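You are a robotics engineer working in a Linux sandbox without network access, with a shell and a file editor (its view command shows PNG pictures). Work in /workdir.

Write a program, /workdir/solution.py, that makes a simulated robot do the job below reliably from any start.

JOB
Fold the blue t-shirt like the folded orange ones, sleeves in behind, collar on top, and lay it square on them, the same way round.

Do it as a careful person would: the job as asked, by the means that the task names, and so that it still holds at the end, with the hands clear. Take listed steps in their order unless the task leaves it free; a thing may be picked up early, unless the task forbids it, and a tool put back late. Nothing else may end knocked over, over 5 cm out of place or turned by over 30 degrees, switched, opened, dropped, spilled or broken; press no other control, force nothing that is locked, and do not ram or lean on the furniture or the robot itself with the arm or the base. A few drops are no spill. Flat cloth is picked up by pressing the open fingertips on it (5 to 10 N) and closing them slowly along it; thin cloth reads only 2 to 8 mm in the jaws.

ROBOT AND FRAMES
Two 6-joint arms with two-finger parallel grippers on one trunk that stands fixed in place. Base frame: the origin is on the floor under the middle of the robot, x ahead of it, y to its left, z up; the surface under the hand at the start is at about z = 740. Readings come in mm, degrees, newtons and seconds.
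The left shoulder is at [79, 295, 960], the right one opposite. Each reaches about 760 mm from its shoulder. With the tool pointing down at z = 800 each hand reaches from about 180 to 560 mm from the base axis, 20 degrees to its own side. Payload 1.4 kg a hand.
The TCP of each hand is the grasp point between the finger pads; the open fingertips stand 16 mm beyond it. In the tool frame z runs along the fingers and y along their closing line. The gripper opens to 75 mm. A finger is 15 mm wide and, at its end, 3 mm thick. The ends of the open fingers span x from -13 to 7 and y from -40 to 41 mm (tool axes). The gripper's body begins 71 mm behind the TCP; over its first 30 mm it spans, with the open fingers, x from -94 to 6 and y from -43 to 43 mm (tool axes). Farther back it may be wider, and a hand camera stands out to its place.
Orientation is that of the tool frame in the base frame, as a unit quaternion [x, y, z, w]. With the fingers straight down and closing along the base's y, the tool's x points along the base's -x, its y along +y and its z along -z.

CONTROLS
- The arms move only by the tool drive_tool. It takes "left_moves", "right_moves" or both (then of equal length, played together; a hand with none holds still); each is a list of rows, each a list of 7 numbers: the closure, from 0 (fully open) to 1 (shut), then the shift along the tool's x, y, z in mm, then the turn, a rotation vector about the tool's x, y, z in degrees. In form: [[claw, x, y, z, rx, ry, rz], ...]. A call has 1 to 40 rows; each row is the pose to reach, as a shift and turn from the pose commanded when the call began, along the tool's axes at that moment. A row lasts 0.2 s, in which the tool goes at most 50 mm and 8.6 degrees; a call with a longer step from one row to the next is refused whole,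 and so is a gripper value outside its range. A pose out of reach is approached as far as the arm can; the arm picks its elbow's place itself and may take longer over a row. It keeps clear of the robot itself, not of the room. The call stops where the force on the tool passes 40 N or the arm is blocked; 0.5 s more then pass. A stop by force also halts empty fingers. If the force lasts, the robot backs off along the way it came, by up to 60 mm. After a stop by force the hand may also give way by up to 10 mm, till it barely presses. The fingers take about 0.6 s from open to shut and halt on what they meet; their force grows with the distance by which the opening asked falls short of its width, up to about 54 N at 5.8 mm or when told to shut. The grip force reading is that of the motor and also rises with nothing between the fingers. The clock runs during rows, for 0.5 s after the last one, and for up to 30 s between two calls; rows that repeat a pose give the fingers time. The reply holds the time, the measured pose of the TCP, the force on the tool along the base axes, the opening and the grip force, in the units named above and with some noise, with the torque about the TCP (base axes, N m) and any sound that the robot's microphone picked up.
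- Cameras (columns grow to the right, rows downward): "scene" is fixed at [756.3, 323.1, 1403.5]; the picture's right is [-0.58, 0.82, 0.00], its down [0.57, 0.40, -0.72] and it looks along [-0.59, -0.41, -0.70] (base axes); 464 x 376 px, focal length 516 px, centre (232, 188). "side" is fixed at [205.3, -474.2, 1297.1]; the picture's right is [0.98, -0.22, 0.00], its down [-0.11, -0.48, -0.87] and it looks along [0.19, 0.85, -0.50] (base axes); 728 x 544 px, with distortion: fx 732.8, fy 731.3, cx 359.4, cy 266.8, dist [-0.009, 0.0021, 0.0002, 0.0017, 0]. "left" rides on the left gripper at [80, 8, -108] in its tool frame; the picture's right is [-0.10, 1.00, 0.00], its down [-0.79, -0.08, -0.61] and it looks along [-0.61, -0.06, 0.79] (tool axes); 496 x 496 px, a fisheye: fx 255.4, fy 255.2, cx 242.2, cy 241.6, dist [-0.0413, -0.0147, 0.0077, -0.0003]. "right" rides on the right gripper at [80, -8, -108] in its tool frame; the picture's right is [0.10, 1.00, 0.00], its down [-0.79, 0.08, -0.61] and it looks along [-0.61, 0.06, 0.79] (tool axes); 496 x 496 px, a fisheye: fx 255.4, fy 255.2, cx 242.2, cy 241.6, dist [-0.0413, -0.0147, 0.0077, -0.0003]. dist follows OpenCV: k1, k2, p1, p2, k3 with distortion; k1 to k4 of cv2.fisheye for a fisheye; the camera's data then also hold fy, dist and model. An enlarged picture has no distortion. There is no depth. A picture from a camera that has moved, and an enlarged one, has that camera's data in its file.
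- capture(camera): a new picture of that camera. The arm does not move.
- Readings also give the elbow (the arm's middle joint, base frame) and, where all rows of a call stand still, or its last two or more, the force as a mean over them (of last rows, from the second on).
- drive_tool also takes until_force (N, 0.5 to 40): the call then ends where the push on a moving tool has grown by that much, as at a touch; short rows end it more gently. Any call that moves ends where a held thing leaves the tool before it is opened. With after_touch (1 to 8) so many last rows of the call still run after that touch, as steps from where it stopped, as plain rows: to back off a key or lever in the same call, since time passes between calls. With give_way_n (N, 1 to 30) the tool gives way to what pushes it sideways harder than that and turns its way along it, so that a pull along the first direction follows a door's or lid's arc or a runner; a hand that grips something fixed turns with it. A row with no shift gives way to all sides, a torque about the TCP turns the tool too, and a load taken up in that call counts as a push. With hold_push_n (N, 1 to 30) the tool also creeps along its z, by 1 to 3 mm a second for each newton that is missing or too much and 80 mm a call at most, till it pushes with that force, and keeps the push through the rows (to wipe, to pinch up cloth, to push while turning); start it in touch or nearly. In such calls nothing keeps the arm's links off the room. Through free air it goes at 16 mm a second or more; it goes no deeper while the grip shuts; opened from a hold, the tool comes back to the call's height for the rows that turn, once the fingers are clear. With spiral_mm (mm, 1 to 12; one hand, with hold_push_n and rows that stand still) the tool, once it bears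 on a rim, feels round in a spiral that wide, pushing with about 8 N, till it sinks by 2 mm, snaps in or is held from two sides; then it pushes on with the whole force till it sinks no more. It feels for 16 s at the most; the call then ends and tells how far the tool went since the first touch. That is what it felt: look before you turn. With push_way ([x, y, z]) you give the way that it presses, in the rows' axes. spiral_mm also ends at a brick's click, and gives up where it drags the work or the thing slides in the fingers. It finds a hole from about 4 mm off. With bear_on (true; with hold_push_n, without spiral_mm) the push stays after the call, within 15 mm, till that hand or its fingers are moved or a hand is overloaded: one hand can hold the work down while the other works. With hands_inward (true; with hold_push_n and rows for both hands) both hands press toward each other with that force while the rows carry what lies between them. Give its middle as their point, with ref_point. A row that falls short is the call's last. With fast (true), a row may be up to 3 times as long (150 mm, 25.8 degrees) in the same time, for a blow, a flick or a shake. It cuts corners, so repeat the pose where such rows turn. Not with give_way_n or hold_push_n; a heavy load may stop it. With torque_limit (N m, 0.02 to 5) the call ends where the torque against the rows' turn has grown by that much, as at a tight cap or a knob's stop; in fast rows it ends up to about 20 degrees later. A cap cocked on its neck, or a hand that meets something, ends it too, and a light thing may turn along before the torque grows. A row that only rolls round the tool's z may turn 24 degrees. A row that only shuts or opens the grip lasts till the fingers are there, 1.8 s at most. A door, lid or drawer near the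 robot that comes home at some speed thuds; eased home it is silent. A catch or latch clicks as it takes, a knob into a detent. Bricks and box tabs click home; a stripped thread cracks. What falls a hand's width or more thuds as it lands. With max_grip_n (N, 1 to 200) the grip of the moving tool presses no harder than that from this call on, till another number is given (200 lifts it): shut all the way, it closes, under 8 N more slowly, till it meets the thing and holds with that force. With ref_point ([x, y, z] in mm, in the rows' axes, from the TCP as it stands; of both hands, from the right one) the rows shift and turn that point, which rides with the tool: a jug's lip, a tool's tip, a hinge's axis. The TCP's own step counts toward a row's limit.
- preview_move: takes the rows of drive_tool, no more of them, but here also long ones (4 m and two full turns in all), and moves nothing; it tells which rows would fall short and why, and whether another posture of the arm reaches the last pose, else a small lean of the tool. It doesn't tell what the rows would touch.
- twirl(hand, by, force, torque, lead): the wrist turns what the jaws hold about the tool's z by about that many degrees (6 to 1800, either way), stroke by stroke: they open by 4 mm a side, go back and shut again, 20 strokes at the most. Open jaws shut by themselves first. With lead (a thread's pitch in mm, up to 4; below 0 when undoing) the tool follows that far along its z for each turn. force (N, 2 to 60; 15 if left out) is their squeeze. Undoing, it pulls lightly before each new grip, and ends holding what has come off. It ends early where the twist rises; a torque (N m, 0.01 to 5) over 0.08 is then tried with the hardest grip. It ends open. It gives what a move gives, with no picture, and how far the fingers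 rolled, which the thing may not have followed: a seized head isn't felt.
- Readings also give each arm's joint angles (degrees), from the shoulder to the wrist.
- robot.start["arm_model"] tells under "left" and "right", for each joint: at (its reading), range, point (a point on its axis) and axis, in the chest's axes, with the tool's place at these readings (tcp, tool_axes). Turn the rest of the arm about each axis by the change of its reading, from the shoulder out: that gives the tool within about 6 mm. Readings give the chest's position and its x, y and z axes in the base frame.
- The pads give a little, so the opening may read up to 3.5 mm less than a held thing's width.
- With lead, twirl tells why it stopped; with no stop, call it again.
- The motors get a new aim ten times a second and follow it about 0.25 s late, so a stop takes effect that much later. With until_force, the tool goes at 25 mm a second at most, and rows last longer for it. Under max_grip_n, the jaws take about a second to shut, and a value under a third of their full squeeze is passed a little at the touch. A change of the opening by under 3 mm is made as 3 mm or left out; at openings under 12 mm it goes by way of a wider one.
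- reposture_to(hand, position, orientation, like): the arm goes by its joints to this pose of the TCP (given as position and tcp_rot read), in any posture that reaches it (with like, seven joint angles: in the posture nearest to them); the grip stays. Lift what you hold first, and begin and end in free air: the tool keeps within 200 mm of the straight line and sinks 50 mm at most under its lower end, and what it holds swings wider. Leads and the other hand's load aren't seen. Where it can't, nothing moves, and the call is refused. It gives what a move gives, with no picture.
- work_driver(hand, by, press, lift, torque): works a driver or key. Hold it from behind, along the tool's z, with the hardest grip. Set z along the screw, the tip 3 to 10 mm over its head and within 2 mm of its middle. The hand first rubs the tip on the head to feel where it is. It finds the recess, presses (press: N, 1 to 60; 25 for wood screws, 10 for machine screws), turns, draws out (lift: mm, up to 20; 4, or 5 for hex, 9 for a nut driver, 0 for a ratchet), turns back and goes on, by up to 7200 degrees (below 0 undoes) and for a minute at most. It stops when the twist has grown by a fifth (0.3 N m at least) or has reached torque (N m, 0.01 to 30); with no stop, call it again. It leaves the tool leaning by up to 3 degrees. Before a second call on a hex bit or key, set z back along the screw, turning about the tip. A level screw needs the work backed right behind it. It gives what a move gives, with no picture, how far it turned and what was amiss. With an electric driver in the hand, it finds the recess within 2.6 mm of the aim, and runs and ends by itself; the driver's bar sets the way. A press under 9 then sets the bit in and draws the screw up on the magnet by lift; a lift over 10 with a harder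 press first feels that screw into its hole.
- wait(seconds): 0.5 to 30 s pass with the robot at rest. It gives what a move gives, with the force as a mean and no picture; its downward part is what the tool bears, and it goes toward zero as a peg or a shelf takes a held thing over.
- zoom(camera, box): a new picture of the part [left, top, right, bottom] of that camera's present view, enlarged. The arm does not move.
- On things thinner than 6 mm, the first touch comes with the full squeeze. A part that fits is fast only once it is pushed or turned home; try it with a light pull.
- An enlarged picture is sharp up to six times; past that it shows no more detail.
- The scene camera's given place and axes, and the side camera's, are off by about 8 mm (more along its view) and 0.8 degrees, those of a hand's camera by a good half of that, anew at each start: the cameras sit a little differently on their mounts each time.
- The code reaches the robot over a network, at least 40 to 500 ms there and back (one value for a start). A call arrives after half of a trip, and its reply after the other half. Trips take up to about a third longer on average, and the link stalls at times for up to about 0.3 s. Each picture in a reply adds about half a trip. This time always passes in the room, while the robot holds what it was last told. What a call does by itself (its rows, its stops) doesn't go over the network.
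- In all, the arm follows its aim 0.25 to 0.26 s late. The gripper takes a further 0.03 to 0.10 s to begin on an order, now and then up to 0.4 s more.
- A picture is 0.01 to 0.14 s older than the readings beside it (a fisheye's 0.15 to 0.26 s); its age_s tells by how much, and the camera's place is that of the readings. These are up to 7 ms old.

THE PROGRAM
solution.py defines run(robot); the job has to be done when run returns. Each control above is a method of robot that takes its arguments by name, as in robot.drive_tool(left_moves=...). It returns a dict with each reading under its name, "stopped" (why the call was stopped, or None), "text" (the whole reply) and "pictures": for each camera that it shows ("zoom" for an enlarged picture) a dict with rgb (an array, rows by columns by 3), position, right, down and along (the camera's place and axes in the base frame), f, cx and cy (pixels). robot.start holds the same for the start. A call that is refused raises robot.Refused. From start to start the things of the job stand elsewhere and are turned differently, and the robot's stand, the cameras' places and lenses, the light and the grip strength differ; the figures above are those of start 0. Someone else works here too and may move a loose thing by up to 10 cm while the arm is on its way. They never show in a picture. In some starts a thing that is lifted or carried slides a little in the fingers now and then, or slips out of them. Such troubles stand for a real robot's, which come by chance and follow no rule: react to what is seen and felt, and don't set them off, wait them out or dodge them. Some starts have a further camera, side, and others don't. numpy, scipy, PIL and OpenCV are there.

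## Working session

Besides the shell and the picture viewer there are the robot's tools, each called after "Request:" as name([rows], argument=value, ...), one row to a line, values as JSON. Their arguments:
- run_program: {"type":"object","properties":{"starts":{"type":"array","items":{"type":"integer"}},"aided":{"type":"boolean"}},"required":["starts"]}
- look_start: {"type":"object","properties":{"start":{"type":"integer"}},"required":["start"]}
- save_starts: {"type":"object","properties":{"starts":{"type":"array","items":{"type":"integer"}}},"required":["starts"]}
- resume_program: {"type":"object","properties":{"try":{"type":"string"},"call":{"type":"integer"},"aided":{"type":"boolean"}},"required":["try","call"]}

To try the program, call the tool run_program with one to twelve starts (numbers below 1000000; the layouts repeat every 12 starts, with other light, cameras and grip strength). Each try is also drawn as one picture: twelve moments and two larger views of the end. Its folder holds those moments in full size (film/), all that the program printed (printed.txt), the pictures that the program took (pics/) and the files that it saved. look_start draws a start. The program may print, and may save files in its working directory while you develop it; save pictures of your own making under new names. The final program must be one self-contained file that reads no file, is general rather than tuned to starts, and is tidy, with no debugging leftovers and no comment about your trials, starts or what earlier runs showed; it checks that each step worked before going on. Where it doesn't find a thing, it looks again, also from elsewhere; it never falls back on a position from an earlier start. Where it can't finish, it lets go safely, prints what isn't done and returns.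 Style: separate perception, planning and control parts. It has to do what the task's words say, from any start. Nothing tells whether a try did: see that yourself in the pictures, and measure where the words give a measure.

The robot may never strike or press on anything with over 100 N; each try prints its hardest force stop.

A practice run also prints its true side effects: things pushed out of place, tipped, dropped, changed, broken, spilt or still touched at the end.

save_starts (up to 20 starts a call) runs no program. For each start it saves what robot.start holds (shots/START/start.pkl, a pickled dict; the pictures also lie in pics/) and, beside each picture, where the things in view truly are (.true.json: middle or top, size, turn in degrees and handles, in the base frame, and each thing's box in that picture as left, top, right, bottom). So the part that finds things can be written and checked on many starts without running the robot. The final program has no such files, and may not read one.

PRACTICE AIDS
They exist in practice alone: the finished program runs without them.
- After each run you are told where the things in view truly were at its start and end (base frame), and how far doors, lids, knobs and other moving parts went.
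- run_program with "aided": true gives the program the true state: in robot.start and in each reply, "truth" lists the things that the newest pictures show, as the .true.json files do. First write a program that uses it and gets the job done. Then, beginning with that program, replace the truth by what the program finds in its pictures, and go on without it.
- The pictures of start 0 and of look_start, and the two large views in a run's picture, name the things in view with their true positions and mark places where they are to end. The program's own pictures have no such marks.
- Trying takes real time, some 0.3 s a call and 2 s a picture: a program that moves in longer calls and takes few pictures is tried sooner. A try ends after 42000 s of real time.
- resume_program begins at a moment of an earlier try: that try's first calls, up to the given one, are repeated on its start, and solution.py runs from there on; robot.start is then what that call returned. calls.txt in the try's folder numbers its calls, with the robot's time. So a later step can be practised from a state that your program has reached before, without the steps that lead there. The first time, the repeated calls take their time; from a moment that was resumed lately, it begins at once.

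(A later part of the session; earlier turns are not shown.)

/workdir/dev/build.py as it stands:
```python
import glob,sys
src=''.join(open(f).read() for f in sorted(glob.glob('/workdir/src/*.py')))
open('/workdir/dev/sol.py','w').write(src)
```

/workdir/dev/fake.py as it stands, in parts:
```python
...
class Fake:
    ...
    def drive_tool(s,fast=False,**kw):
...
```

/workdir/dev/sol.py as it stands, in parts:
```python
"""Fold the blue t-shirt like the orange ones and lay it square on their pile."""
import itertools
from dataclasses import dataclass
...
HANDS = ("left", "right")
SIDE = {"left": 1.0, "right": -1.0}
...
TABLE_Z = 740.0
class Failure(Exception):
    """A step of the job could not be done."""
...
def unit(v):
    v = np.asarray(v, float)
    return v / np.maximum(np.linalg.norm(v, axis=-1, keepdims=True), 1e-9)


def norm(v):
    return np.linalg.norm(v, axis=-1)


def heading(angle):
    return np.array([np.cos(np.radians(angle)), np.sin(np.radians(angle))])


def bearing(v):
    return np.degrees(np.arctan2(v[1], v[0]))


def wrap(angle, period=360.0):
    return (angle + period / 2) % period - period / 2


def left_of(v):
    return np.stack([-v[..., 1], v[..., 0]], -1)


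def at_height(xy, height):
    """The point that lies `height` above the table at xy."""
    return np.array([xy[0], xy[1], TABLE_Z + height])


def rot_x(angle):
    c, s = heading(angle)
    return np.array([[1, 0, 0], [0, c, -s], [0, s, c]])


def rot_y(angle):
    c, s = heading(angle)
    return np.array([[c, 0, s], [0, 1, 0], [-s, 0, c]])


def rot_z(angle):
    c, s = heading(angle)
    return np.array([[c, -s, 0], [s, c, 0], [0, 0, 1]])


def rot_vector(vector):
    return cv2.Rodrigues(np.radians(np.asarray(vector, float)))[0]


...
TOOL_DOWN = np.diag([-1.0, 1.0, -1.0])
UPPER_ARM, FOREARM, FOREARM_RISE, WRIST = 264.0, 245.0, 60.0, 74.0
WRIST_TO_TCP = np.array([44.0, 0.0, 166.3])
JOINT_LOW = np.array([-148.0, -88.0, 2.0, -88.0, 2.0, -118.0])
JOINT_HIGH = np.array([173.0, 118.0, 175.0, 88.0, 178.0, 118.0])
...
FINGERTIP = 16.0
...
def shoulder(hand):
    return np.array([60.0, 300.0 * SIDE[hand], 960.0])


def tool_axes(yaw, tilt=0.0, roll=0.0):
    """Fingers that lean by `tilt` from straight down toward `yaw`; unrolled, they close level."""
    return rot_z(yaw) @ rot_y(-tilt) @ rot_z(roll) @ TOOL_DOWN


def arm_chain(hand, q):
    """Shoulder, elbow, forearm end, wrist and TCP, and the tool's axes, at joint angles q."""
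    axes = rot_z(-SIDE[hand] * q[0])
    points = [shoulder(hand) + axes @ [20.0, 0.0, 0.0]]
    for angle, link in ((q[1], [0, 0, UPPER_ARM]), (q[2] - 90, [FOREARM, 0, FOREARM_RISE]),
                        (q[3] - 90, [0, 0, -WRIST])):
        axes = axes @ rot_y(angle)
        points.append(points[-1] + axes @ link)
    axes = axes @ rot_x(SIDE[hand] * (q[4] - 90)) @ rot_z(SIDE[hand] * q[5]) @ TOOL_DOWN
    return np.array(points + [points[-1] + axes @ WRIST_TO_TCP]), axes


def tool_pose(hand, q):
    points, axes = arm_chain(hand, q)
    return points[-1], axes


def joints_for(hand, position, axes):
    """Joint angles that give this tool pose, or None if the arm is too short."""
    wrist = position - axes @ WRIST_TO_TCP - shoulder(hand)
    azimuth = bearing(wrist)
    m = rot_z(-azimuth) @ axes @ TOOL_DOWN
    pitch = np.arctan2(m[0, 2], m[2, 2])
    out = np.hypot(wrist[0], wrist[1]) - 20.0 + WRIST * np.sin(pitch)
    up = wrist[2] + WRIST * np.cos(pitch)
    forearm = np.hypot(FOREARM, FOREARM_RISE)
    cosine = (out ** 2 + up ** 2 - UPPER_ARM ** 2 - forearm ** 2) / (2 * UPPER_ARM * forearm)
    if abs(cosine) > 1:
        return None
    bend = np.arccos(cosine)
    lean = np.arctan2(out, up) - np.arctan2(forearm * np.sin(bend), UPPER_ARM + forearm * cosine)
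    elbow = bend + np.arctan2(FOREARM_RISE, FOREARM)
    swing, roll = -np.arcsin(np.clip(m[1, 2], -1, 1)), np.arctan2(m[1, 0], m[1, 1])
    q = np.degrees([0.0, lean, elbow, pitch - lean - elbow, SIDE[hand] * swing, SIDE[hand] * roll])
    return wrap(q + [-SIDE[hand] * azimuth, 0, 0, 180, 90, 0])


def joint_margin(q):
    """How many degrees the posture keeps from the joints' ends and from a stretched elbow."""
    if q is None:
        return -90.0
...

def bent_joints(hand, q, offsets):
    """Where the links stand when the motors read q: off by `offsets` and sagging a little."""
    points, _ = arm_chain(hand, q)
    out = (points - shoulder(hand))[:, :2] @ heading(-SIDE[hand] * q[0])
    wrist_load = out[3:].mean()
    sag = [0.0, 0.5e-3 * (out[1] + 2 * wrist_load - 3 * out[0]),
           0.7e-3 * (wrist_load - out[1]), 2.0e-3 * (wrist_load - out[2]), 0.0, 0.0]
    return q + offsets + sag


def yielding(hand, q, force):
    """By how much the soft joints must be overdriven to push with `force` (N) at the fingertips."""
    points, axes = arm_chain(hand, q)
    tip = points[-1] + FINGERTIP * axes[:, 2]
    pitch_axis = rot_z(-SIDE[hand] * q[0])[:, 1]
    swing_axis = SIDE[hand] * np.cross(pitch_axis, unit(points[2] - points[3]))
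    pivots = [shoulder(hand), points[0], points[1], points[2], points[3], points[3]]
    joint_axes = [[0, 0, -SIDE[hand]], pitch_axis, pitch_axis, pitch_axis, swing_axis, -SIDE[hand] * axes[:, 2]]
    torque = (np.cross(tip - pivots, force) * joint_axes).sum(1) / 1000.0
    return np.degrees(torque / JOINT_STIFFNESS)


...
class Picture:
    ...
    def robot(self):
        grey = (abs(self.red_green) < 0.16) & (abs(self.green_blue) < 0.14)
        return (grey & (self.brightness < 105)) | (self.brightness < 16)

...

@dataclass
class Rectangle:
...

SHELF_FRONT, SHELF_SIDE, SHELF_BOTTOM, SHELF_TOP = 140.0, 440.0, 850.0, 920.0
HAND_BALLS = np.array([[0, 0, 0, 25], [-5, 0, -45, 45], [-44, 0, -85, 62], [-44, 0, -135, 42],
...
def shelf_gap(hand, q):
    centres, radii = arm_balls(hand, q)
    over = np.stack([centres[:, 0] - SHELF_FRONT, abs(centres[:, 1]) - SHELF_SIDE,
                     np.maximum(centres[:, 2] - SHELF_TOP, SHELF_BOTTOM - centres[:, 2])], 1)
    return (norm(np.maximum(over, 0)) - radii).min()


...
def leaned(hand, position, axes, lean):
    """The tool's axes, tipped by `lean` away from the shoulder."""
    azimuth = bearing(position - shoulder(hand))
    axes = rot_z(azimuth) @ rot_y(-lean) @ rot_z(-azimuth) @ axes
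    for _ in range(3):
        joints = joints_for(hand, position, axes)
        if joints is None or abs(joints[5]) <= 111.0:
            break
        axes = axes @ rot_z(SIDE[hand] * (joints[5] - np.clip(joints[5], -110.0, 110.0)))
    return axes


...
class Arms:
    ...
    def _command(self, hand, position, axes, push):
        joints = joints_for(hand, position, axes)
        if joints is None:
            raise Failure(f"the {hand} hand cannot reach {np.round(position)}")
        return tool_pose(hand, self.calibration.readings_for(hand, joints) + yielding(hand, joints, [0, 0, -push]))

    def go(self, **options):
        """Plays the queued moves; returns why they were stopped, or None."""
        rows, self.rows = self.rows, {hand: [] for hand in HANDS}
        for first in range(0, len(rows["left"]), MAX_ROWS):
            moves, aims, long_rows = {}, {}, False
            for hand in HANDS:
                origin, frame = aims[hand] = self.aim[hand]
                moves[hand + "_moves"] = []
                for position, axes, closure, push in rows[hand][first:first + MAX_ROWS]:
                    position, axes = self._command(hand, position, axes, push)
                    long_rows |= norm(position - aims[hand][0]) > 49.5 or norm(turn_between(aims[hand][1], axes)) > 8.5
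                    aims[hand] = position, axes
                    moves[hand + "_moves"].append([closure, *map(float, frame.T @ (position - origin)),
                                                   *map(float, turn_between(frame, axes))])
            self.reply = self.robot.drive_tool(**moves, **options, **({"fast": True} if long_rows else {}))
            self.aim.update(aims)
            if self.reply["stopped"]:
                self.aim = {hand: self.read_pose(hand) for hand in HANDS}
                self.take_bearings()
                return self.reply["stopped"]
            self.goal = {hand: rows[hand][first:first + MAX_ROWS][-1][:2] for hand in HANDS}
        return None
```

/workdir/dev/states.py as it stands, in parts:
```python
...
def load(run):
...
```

View /tmp/m.png

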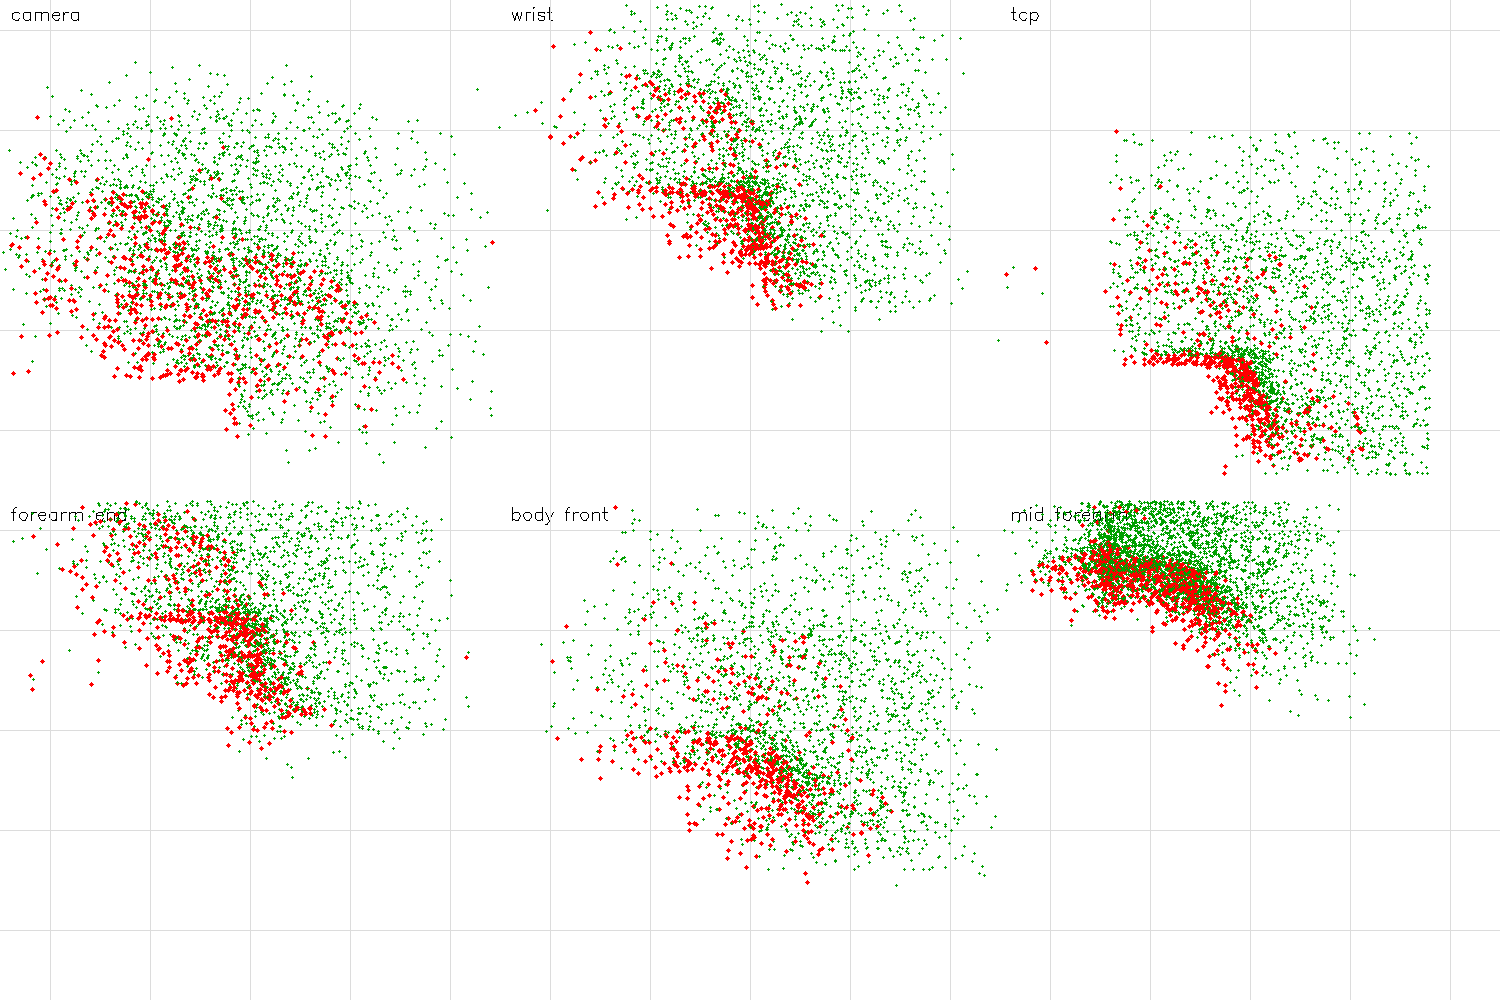

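```bash
cd /workdir; cat > dev/keep1.py <<'E'
import pickle,sys;sys.path.insert(0,'/workdir/dev')
from sol import *
from scipy.optimize import minimize
np.set_printoptions(precision=0,suppress=True,linewidth=200)
B,AA=pickle.load(open('/workdir/dev/keep.pkl','rb'))
def frames(h,q):
    P,ax=arm_chain(h,q);m=np.array([1,SIDE[h],1])
    motor=P[3]+50*np.cross(rot_z(-SIDE[h]*q[0])[:,1],unit(P[2]-P[3]))
    return np.vstack([P,motor]),ax*m[None,:]
rng=np.random.default_rng(0)
B=[b for b in B if b[3] or shelf_gap(b[1],b[2])<60]
def pack(L): F=[frames(h,q) for h,q in L];return np.array([f[0] for f in F]),np.array([f[1] for f in F])
Bd=pack([(b[1],b[2]) for b in B]);By=np.array([b[3] for b in B]);Bs=np.array([SIDE[b[1]] for b in B])
AA=[AA[i] for i in rng.permutation(len(AA))[:3500]]
Ld=pack([('left',a[0]) for a in AA]);Rd=pack([('right',a[1]) for a in AA]);Ay=np.array([a[2] for a in AA])
def balls(d,H,r):
    P,ax=d;t=np.linspace(0,1,6)[:,None]
    links=np.concatenate([P[:,1:2]+t*(P[:,2:3]-P[:,1:2]),P[:,3:4],P[:,5:6]],1)
    hb=P[:,4:5]+np.einsum('nij,kj->nki',ax,H[:,:3])
    return np.concatenate([links,hb],1),np.r_[r[0],r[1],r[1],r[1],r[1],r[2],r[3],r[4],H[:,3]]
def hand(x):
    H=x[12:].reshape(-1,4);return np.vstack([H,H[:3]*[1,-1,1,1]])
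def gaps(x):
    H=hand(x);r=x[:5];front,side,top,mx,mr,pr,ur=x[5:12];bot=top-50
    c,rad=balls(Bd,H,r)
    over=np.stack([c[...,0]-front,abs(c[...,1])-side,np.maximum(c[...,2]-top,bot-c[...,2])],-1)
    g=np.minimum(norm(np.maximum(over,0))+np.minimum(over.max(-1),0),np.hypot(c[...,0]-mx,c[...,1])-mr)-rad
    post=np.sqrt((c[...,0]-60)**2+(c[...,1]-300*Bs[:,None])**2+np.maximum(c[...,2]-960,0)**2)-pr-rad
    a,b=Bd[0][:,0:1],Bd[0][:,1:2];t=np.clip(((c-a)*(b-a)).sum(-1)/264**2,0,1);up=norm(c-a-t[...,None]*(b-a))-ur-rad
    l,_=balls(Ld,H,r);rr,_=balls(Rd,H,r)
    D=np.sqrt(np.maximum((l**2).sum(-1)[:,:,None]+(rr**2).sum(-1)[:,None]-2*l@rr.transpose(0,2,1),1))-rad[:,None]-rad
    return np.minimum(g.min(1),np.minimum(post,up)[:,6:].min(1)),D.min((1,2))
H0=np.array([[0,35,0,18],[-15,30,-70,25],[-75,25,-75,25],[-44,0,-100,45],[-44,0,-140,40],[30,0,-108,15],[80,8,-108,22]],float)
x0=np.r_[45,35,40,40,35,160,450,835,-30,30,45,40,H0.ravel()]
def res(x):
    g,d=gaps(x);m=np.r_[g*(1-2*By),d*(1-2*Ay)]
    return np.r_[np.sqrt(np.log1p(np.logaddexp(0,-m/2)*2)+1e-9),(x-x0)/6]
def show(x):
    print(x[:12]);print(x[12:].reshape(-1,4));g,d=gaps(x)
    for g,y in((g,By),(d,Ay)): print('bad',np.percentile(g[y==1],[0,5,25,50,75,95,99,100]),'ok',np.percentile(g[y==0],[0,1,5,25,50]),'err',np.mean((g<0)!=y))
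    return d
show(x0)
x=least_squares(res,x0,x_scale=5,max_nfev=40).x
d=show(x)
pickle.dump(x,open('/workdir/dev/keepfit.pkl','wb'))
H=hand(x);l,rad=balls(Ld,H,x[:5]);rr,_=balls(Rd,H,x[:5]);D=norm(l[:,:,None]-rr[:,None])-rad[:,None]-rad
import collections
for name,sel in(('ok but deep',(Ay==0)&(d<-12)),('bad but clear',(Ay==1)&(d>12))):
    print(name,sel.sum(),collections.Counter(tuple(map(int,np.unravel_index(D[i].argmin(),D[i].shape))) for i in np.nonzero(sel)[0]).most_common(12))
E
time python dev/keep1.py
```

```text
[ 45.  35.  40.  40.  35. 160. 450. 835. -30.  30.  45.  40.]
[[   0.   35.    0.   18.]
 [ -15.   30.  -70.   25.]
 [ -75.   25.  -75.   25.]
 [ -44.    0. -100.   45.]
 [ -44.    0. -140.   40.]
 [  30.    0. -108.   15.]
 [  80.    8. -108.   22.]]
bad [-36. -16.  -4.   3.  13.  21.  30.  63.] ok [-23. -10.  -1.  14.  27.] err 0.20763563295378432
bad [-59. -33. -14.  -1.  11.  23.  33.  68.] ok [-63. -43. -30.  -5.  11.] err 0.36542857142857144
[ 49.  13.  58.  41.  42. 168. 439. 868. -38.  27.  46.  55.]
[[  -4.   35.    1.    7.]
 [  -8.   48.  -52.   11.]
 [ -86.   56.  -58.    3.]
 [ -33.    0. -108.   17.]
 [ -47.   -1. -150.   37.]
 [  32.    2. -107.   10.]
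 [  85.    9. -125.    7.]]
bad [-33. -13.  -8.  -4.  -1.   7.  22.  50.] ok [-16.  -4.   0.   6.  18.] err 0.08975217682518419
bad [-28. -19. -10.  -4.   2.  17.  33.  63.] ok [-81. -46. -15.   3.  10.] err 0.2077142857142857
ok but deep 123 [((5, 5), 17), ((7, 5), 13), ((6, 7), 8), ((5, 7), 7), ((5, 6), 6), ((3, 5), 6), ((5, 3), 4), ((17, 5), 4), ((5, 2), 4), ((2, 5), 4), ((17, 7), 3), ((7, 6), 3)]
bad but clear 111 [((17, 7), 17), ((7, 17), 17), ((16, 7), 13), ((7, 2), 7), ((7, 16), 7), ((7, 10), 4), ((0, 7), 3), ((15, 7), 3), ((5, 17), 3), ((17, 3), 2), ((15, 17), 2), ((0, 17), 2)]
real	0m42.419s
user	0m40.846s
sys	0m5.644s
```

```bash
cd /workdir; cat > dev/keep1.py <<'E'
import pickle,sys;sys.path.insert(0,'/workdir/dev')
from sol import *
np.set_printoptions(precision=0,suppress=True,linewidth=200)
B,AA=pickle.load(open('/workdir/dev/keep.pkl','rb'))
def frames(h,q):
    P,ax=arm_chain(h,q);m=np.array([1,SIDE[h],1]);R=rot_z(-SIDE[h]*q[0])
    return P[[1,2,3,4]],np.array([R@rot_y(q[1]+q[2]-90),R@rot_y(q[1]+q[2]-90),R@rot_y(q[1]+q[2]+q[3]-180),ax])*m,P
rng=np.random.default_rng(0)
B=[b for b in B if b[3] or shelf_gap(b[1],b[2])<50]
def pack(L): F=[frames(h,q) for h,q in L];return [np.array([f[i] for f in F]) for i in range(3)]
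Bd=pack([(b[1],b[2]) for b in B]);By=np.array([b[3] for b in B]);Bs=np.array([SIDE[b[1]] for b in B])
AA=[AA[i] for i in rng.permutation(len(AA))[:4000]]
Ld=pack([('left',a[0]) for a in AA]);Rd=pack([('right',a[1]) for a in AA]);Ay=np.array([a[2] for a in AA])
H0=np.array([[0,0,0,0,50],[0,45,0,55,40],[1,-150,0,0,35],[1,-100,0,0,35],[1,-50,0,0,35],[1,0,0,0,42],[2,0,0,0,40],[2,55,0,0,40],[2,-30,0,0,30],
 [3,0,35,0,15],[3,0,-35,0,15],[3,-15,35,-65,22],[3,-15,-35,-65,22],[3,-75,30,-70,22],[3,-75,-30,-70,22],[3,-44,0,-100,40],[3,30,0,-108,15],[3,80,8,-112,20]],float)
link=H0[:,0].astype(int)
def balls(d,H): return d[0][:,link]+np.einsum('nkij,kj->nki',d[1][:,link],H[:,:3]),H[:,3]
def gaps(x):
    H=x[7:].reshape(-1,4);front,side,top,mx,mr,pr,ur=x[:7];bot=top-50
    c,rad=balls(Bd,H)
    over=np.stack([c[...,0]-front,abs(c[...,1])-side,np.maximum(c[...,2]-top,bot-c[...,2])],-1)
    g=np.minimum(norm(np.maximum(over,0))+np.minimum(over.max(-1),0),np.hypot(c[...,0]-mx,c[...,1])-mr)-rad
    post=np.sqrt((c[...,0]-60)**2+(c[...,1]-300*Bs[:,None])**2+np.maximum(c[...,2]-960,0)**2)-pr-rad
    a,b=Bd[2][:,0:1],Bd[2][:,1:2];t=np.clip(((c-a)*(b-a)).sum(-1)/264**2,0,1);up=norm(c-a-t[...,None]*(b-a))-ur-rad
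    l,_=balls(Ld,H);rr,_=balls(Rd,H)
    D=np.sqrt(np.maximum((l**2).sum(-1)[:,:,None]+(rr**2).sum(-1)[:,None]-2*l@rr.transpose(0,2,1),1))-rad[:,None]-rad
    return np.minimum(g.min(1),np.minimum(post,up)[:,6:].min(1)),D.min((1,2))
x0=np.r_[162,445,850,-35,30,45,45,H0[:,1:].ravel()]
def res(x):
    g,d=gaps(x);m=np.r_[g*(1-2*By),d*(1-2*Ay)]
    return np.r_[np.sqrt(np.log1p(np.logaddexp(0,-m/2)*2)+1e-9),(x-x0)/5]
def show(x):
    print(x[:7]);print(np.c_[link,x[7:].reshape(-1,4)].round().astype(int).tolist());g,d=gaps(x)
    for g,y in((g,By),(d,Ay)): print('bad',np.percentile(g[y==1],[0,5,25,50,75,95,99,100]),'ok',np.percentile(g[y==0],[0,1,5,25,50]),'err',np.mean((g<0)!=y))
    return d
x=least_squares(res,x0,x_scale=5,max_nfev=40).x
d=show(x)
H=x[7:].reshape(-1,4);l,rad=balls(Ld,H);rr,_=balls(Rd,H);D=norm(l[:,:,None]-rr[:,None])-rad[:,None]-rad
import collections
for name,sel in(('ok but deep',(Ay==0)&(d<-12)),('bad but clear',(Ay==1)&(d>12))):
    print(name,sel.sum(),collections.Counter(tuple(sorted(map(int,np.unravel_index(D[i].argmin(),D[i].shape)))) for i in np.nonzero(sel)[0]).most_common(12))
E
time python dev/keep1.py
```

```text
[167. 437. 868. -40.  27.  46.  54.]
[[0, 2, -2, -2, 51], [0, 45, 1, 52, 34], [1, -155, -10, -3, 32], [1, -101, -5, 4, 25], [1, -51, -11, -1, 25], [1, 12, -10, -3, 42], [2, 2, 3, -7, 38], [2, 64, 5, -1, 39], [2, -19, -7, 2, 23], [3, -2, 35, 1, 7], [3, -7, -34, -2, 10], [3, -10, 42, -60, 16], [3, -10, -51, -52, 11], [3, -91, 33, -68, 5], [3, -91, -56, -59, 5], [3, -37, 0, -109, 15], [3, 33, 0, -107, 8], [3, 85, 8, -127, 8]]
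bad [-30. -13.  -8.  -4.  -1.   7.  21.  49.] ok [-29.  -4.   0.   6.  15.] err 0.08564231738035265
bad [-29. -18. -10.  -5.   1.  12.  21.  37.] ok [-57. -37. -10.   3.   9.] err 0.2035
ok but deep 118 [((5, 7), 12), ((7, 8), 7), ((4, 5), 6), ((6, 7), 6), ((5, 14), 5), ((3, 5), 5), ((7, 12), 4), ((2, 3), 4), ((5, 5), 4), ((2, 5), 4), ((5, 6), 3), ((5, 10), 3)]
bad but clear 68 [((7, 14), 19), ((2, 7), 6), ((7, 13), 6), ((7, 10), 5), ((7, 12), 5), ((6, 7), 4), ((5, 14), 4), ((5, 13), 4), ((2, 5), 2), ((4, 13), 2), ((7, 9), 1), ((0, 7), 1)]
real	1m36.272s
user	1m28.188s
sys	0m15.570s
```

```bash
cd /workdir; python - <<'E'
import re
s=open('src/a_base.py').read()
a=s.index('def heading');b=s.index('def wrap')
s=s[:a]+'''def heading(angle):
    return np.stack([np.cos(np.radians(angle)), np.sin(np.radians(angle))], -1)


def bearing(v):
    v = np.asarray(v)
    return np.degrees(np.arctan2(v[..., 1], v[..., 0]))


'''+s[b:]
a=s.index('def at_height');b=s.index('def rot_vector')
s=s[:a]+'''def at_height(xy, height):
    """The points that lie `height` above the table at xy."""
    xy = np.asarray(xy, float)
    return np.stack(np.broadcast_arrays(xy[..., 0], xy[..., 1], TABLE_Z + height), -1)


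def rot_about(axis, angle):
    i, j = (axis + 1) % 3, (axis + 2) % 3
    matrix = np.zeros(np.shape(angle) + (3, 3))
    matrix[..., axis, axis] = 1.0
    matrix[..., i, i] = matrix[..., j, j] = np.cos(np.radians(angle))
    matrix[..., j, i] = np.sin(np.radians(angle))
    matrix[..., i, j] = -matrix[..., j, i]
    return matrix


rot_x, rot_y, rot_z = (functools.partial(rot_about, axis) for axis in range(3))


'''+s[b:]
s=s.replace('import itertools','import functools\nimport itertools')
a=s.index('def arm_chain');b=s.index('def bent_joints')
s=s[:a]+'''def arm_chain(hand, q):
    """Places of shoulder, elbow, forearm end, wrist and TCP, and the axes of the links that end there."""
    q = np.moveaxis(q, -1, 0)
    axes = [rot_z(-SIDE[hand] * q[0])]
    for angle in (q[1], q[2] - 90, q[3] - 90):
        axes.append(axes[-1] @ rot_y(angle))
    axes.append(axes[-1] @ rot_x(SIDE[hand] * (q[4] - 90)) @ rot_z(SIDE[hand] * q[5]) @ TOOL_DOWN)
    axes = np.stack(axes, -3)
    return shoulder(hand) + np.cumsum((axes @ LINKS[..., None])[..., 0], -2), axes


def tool_pose(hand, q):
    points, axes = arm_chain(hand, q)
    return points[..., -1, :], axes[..., -1, :, :]


def joints_for(hand, position, axes):
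    """Joint angles that give these tool poses; not a number where the arm is too short."""
    wrist = position - axes @ LINKS[4] - shoulder(hand)
    azimuth = bearing(wrist)
    m = rot_z(-azimuth) @ axes @ TOOL_DOWN
    pitch = np.arctan2(m[..., 0, 2], m[..., 2, 2])
    out = norm(wrist[..., :2]) - LINKS[0, 0] - LINKS[3, 2] * np.sin(pitch)
    up = wrist[..., 2] - LINKS[3, 2] * np.cos(pitch)
    upper_arm, forearm = norm(LINKS[1:3])
    cosine = (out ** 2 + up ** 2 - upper_arm ** 2 - forearm ** 2) / (2 * upper_arm * forearm)
    bend = np.arccos(np.where(abs(cosine) <= 1, cosine, np.nan))
    lean = np.arctan2(out, up) - np.arctan2(forearm * np.sin(bend), upper_arm + forearm * cosine)
    elbow = bend + np.arctan2(LINKS[2, 2], LINKS[2, 0])
    swing, roll = -np.arcsin(np.clip(m[..., 1, 2], -1, 1)), np.arctan2(m[..., 1, 0], m[..., 1, 1])
    q = np.degrees(np.stack([-np.radians(azimuth), lean, elbow, pitch - lean - elbow, swing, roll], -1))
    return wrap(q * [SIDE[hand], 1, 1, 1, SIDE[hand], SIDE[hand]] + [0, 0, 0, 180, 90, 0])


def joint_margin(q):
    """How many degrees a posture keeps from the joints' ends and from a stretched elbow."""
    return np.nan_to_num(np.minimum(q - JOINT_LOW, JOINT_HIGH - q).min(-1), nan=-90.0)


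'''+s[b:]
s=s.replace('''UPPER_ARM, FOREARM, FOREARM_RISE, WRIST = 264.0, 245.0, 60.0, 74.0
WRIST_TO_TCP = np.array([44.0, 0.0, 166.3])
JOINT_LOW = np.array([-148.0, -88.0, 2.0,''','''LINKS = np.array([[20.0, 0, 0], [0, 0, 264.0], [245.0, 0, 60.0], [0, 0, -74.0], [44.0, 0, 166.3]])
JOINT_LOW = np.array([-148.0, -88.0, 24.0,''')
s=s.replace('''    points, axes = arm_chain(hand, q)
    tip = points[-1] + FINGERTIP * axes[:, 2]
    pitch_axis = rot_z(-SIDE[hand] * q[0])[:, 1]
    swing_axis = SIDE[hand] * np.cross(pitch_axis, unit(points[2] - points[3]))
''','''    points, axes = arm_chain(hand, q)
    tip = points[4] + FINGERTIP * axes[4, :, 2]
    pitch_axis, swing_axis = axes[0, :, 1], axes[3, :, 0]
''').replace("swing_axis, -SIDE[hand] * axes[:, 2]]","SIDE[hand] * swing_axis,\n                  -SIDE[hand] * axes[4, :, 2]]")
open('src/a_base.py','w').write(s)
s=open('src/d_plan.py').read()
a=s.index('SHELF_FRONT');b=s.index('@dataclass')
s=s[:a]+'''SHELF_LOW, SHELF_HIGH = np.array([-200.0, -437.0, 810.0]), np.array([163.0, 437.0, 862.0])
MAST, MAST_RADIUS, UPPER_ARM_RADIUS = np.array([-40.0, 0.0]), 27.0, 48.0
# Balls that wrap an arm: the link that carries each, its place on that link, and its radius.
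BALLS = np.array([[1, 0, 0, 0, 51], [2, -200, 0, -8, 34], [2, -155, -10, -3, 32], [2, -101, -5, 4, 27],
                  [2, -51, -11, -1, 27], [2, 12, -10, -3, 42], [3, 2, 3, -7, 38], [3, 64, 5, -1, 42],
                  [4, -2, 35, 1, 12], [4, -7, -34, -2, 14], [4, -10, 42, -60, 20], [4, -10, -51, -52, 16],
                  [4, -88, 35, -68, 12], [4, -88, -52, -62, 12], [4, -40, 0, -105, 30], [4, 33, 0, -107, 12],
                  [4, 83, 8, -118, 16]], float)


def arm_balls(hand, q):
    points, axes = arm_chain(hand, q)
    links, places = BALLS[:, 0].astype(int), BALLS[:, 1:4] * [1, SIDE[hand], 1]
    return points[..., links, :] + (axes[..., links, :, :] @ places[..., None])[..., 0]


def body_gap(hand, q):
    """How far the arm keeps from the shelf that carries it, from the mast and from its own upper arm."""
    centres, points = arm_balls(hand, q), arm_chain(hand, q)[0]
    shelf = norm(np.maximum(np.maximum(SHELF_LOW - centres, centres - SHELF_HIGH), 0))
    gaps = np.minimum(shelf, norm(centres[..., :2] - MAST) - MAST_RADIUS)
    foot, way = points[..., :1, :], points[..., 1:2, :] - points[..., :1, :]
    share = np.clip(((centres - foot) * way).sum(-1) / (way * way).sum(-1), -0.4, 1)
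    own = np.where(BALLS[:, 0] > 2, norm(centres - foot - share[..., None] * way) - UPPER_ARM_RADIUS, np.inf)
    return (np.minimum(gaps, own) - BALLS[:, 4]).min(-1)


def arms_gap(postures):
    left, right = (arm_balls(hand, postures[hand]) for hand in HANDS)
    squares = ((left ** 2).sum(-1)[..., :, None] + (right ** 2).sum(-1)[..., None, :]
               - 2 * left @ np.swapaxes(right, -1, -2))
    return (np.sqrt(np.maximum(squares, 0)) - BALLS[:, 4:] - BALLS[:, 4]).min((-1, -2))


'''+s[b:].replace('shelf_gap','body_gap')
open('src/d_plan.py','w').write(s)
s=open('src/e_control.py').read()
s=s.replace("if joints is None or abs(joints[5]) <= 111.0:","if not abs(joints[5]) > 111.0:").replace("if joints is None:\n            raise","if np.isnan(joints).any():\n            raise")
s=s.replace('''            self.reply = self.robot.drive_tool(''','''            preview = self.robot.preview_move(**moves)["text"]
            if "fall short" in preview:
                raise Failure(preview)
            self.reply = self.robot.drive_tool(''')
open('src/e_control.py','w').write(s)
E
cp dev/sol.py dev/sol_old.py; python dev/build.py; sed -i 's/shelf_gap/body_gap/g' dev/exp6.py; cat > /tmp/t.py <<'E'
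import sys,pickle,time;sys.path.insert(0,'/workdir/dev')
import sol,sol_old as o,numpy as np
from sol import *
np.set_printoptions(precision=1,suppress=True,linewidth=200)
q=np.array([20.,10,70,60,100,30])
for h in HANDS:
    p,R=tool_pose(h,q);print(p-o.tool_pose(h,q)[0],joints_for(h,p,R),yielding(h,q,[0,0,-7])-o.yielding(h,q,[0,0,-7]),bent_joints(h,q,0)-o.bent_joints(h,q,0))
B,AA=pickle.load(open('/workdir/dev/keep.pkl','rb'))
g=np.array([body_gap(b[1],b[2]) for b in B]);y=np.array([b[3] for b in B])
print('bad',np.percentile(g[y==1],[50,75,95,99,100]),'ok',np.percentile(g[y==0],[1,5,25,50]))
t=time.time();g=arms_gap({'left':np.array([a[0] for a in AA]),'right':np.array([a[1] for a in AA])});y=np.array([a[2] for a in AA]);print(time.time()-t,len(AA))
print('bad',np.percentile(g[y==1],[50,75,90,95,99,100]),'ok',np.percentile(g[y==0],[1,5,25,50]))
# where can a strip be pinched at its middle?
T=np.arange(0,46,5.)
for ang in(95,80,65,50):
    print('collar toward',ang)
    for x in range(560,379,-40):
        row=[]
        for y in range(200,-201,-40):
            v=heading(ang);Q={}
            for h in HANDS:
                R=tool_axes(np.array([ang-90,ang+90.])[:,None],T).reshape(-1,3,3);p=at_height(np.array([x,y])+SIDE[h]*87*left_of(v),0)-16*R[...,2]
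                q=joints_for(h,p,R);Q[h]=q[(joint_margin(q)>5)&(body_gap(h,q)>5)]
            row.append(' . ' if min(map(len,Q.values()))==0 else '%3d'%arms_gap({'left':Q['left'][:,None],'right':Q['right']}).max())
        print(x,*row)
E
python /tmp/t.py
```

```text
[0. 0. 0.] [ 20.  10.  70.  60. 100.  30.] [ 0.  0.  0.  0. -0.  0.] [0. 0. 0. 0. 0. 0.]
[ 0. -0.  0.] [ 20.  10.  70.  60. 100.  30.] [ 0.  0.  0.  0. -0.  0.] [0. 0. 0. 0. 0. 0.]
bad [-6.6 -2.8  4.6 15.2 46.1] ok [-14.7  -2.1  17.1  72.6]
0.09875917434692383 7323
bad [-10.4  -4.7   0.8   5.1  14.7  34.3] ok [-40.8 -21.3  -4.4   2.8]
collar toward 95
560  .   .   .   .   .   -5  17  33  33  .   . 
520  .   .   .   .    1  33  39  39  39  39  . 
480  .   .   .   21  33  39  39  39  39  39  . 
440  .   .   21  33  39  39  40  40  47  47  . 
400  .   12  33  39  39  44  47  57  66  68  68
collar toward 80
560  .   .   .   .   .    3  17  33  37  39  39
520  .   .   .   .   12  33  39  39  39  39  39
480  .   .   .   12  33  39  39  40  40  40  40
440  .   .   12  33  39  40  47  47  56  57  57
400  .   .   33  39  40  57  68  68  68  68  68
collar toward 65
560  .   .   .   .   .   .   12  33  39  39  39
520  .   .   .   .   .   21  39  39  39  40  40
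480  .   .   .   .   33  39  39  40  47  57  56
440  .   .   .   33  39  47  57  68  68  68  68
400  .   .   21  64  57  68  68  68  68  68  68
collar toward 50
560  .   .   .   .   .   .   .   21  39  39  39
520  .   .   .   .   .   12  39  39  40  40  47
480  .   .   .   .   21  64  64  57  68  68  68
440  .   .   .   .   73  79  68  68  68  68  68
400  .   .   .   79  96  87  73  68  68  68  68
```

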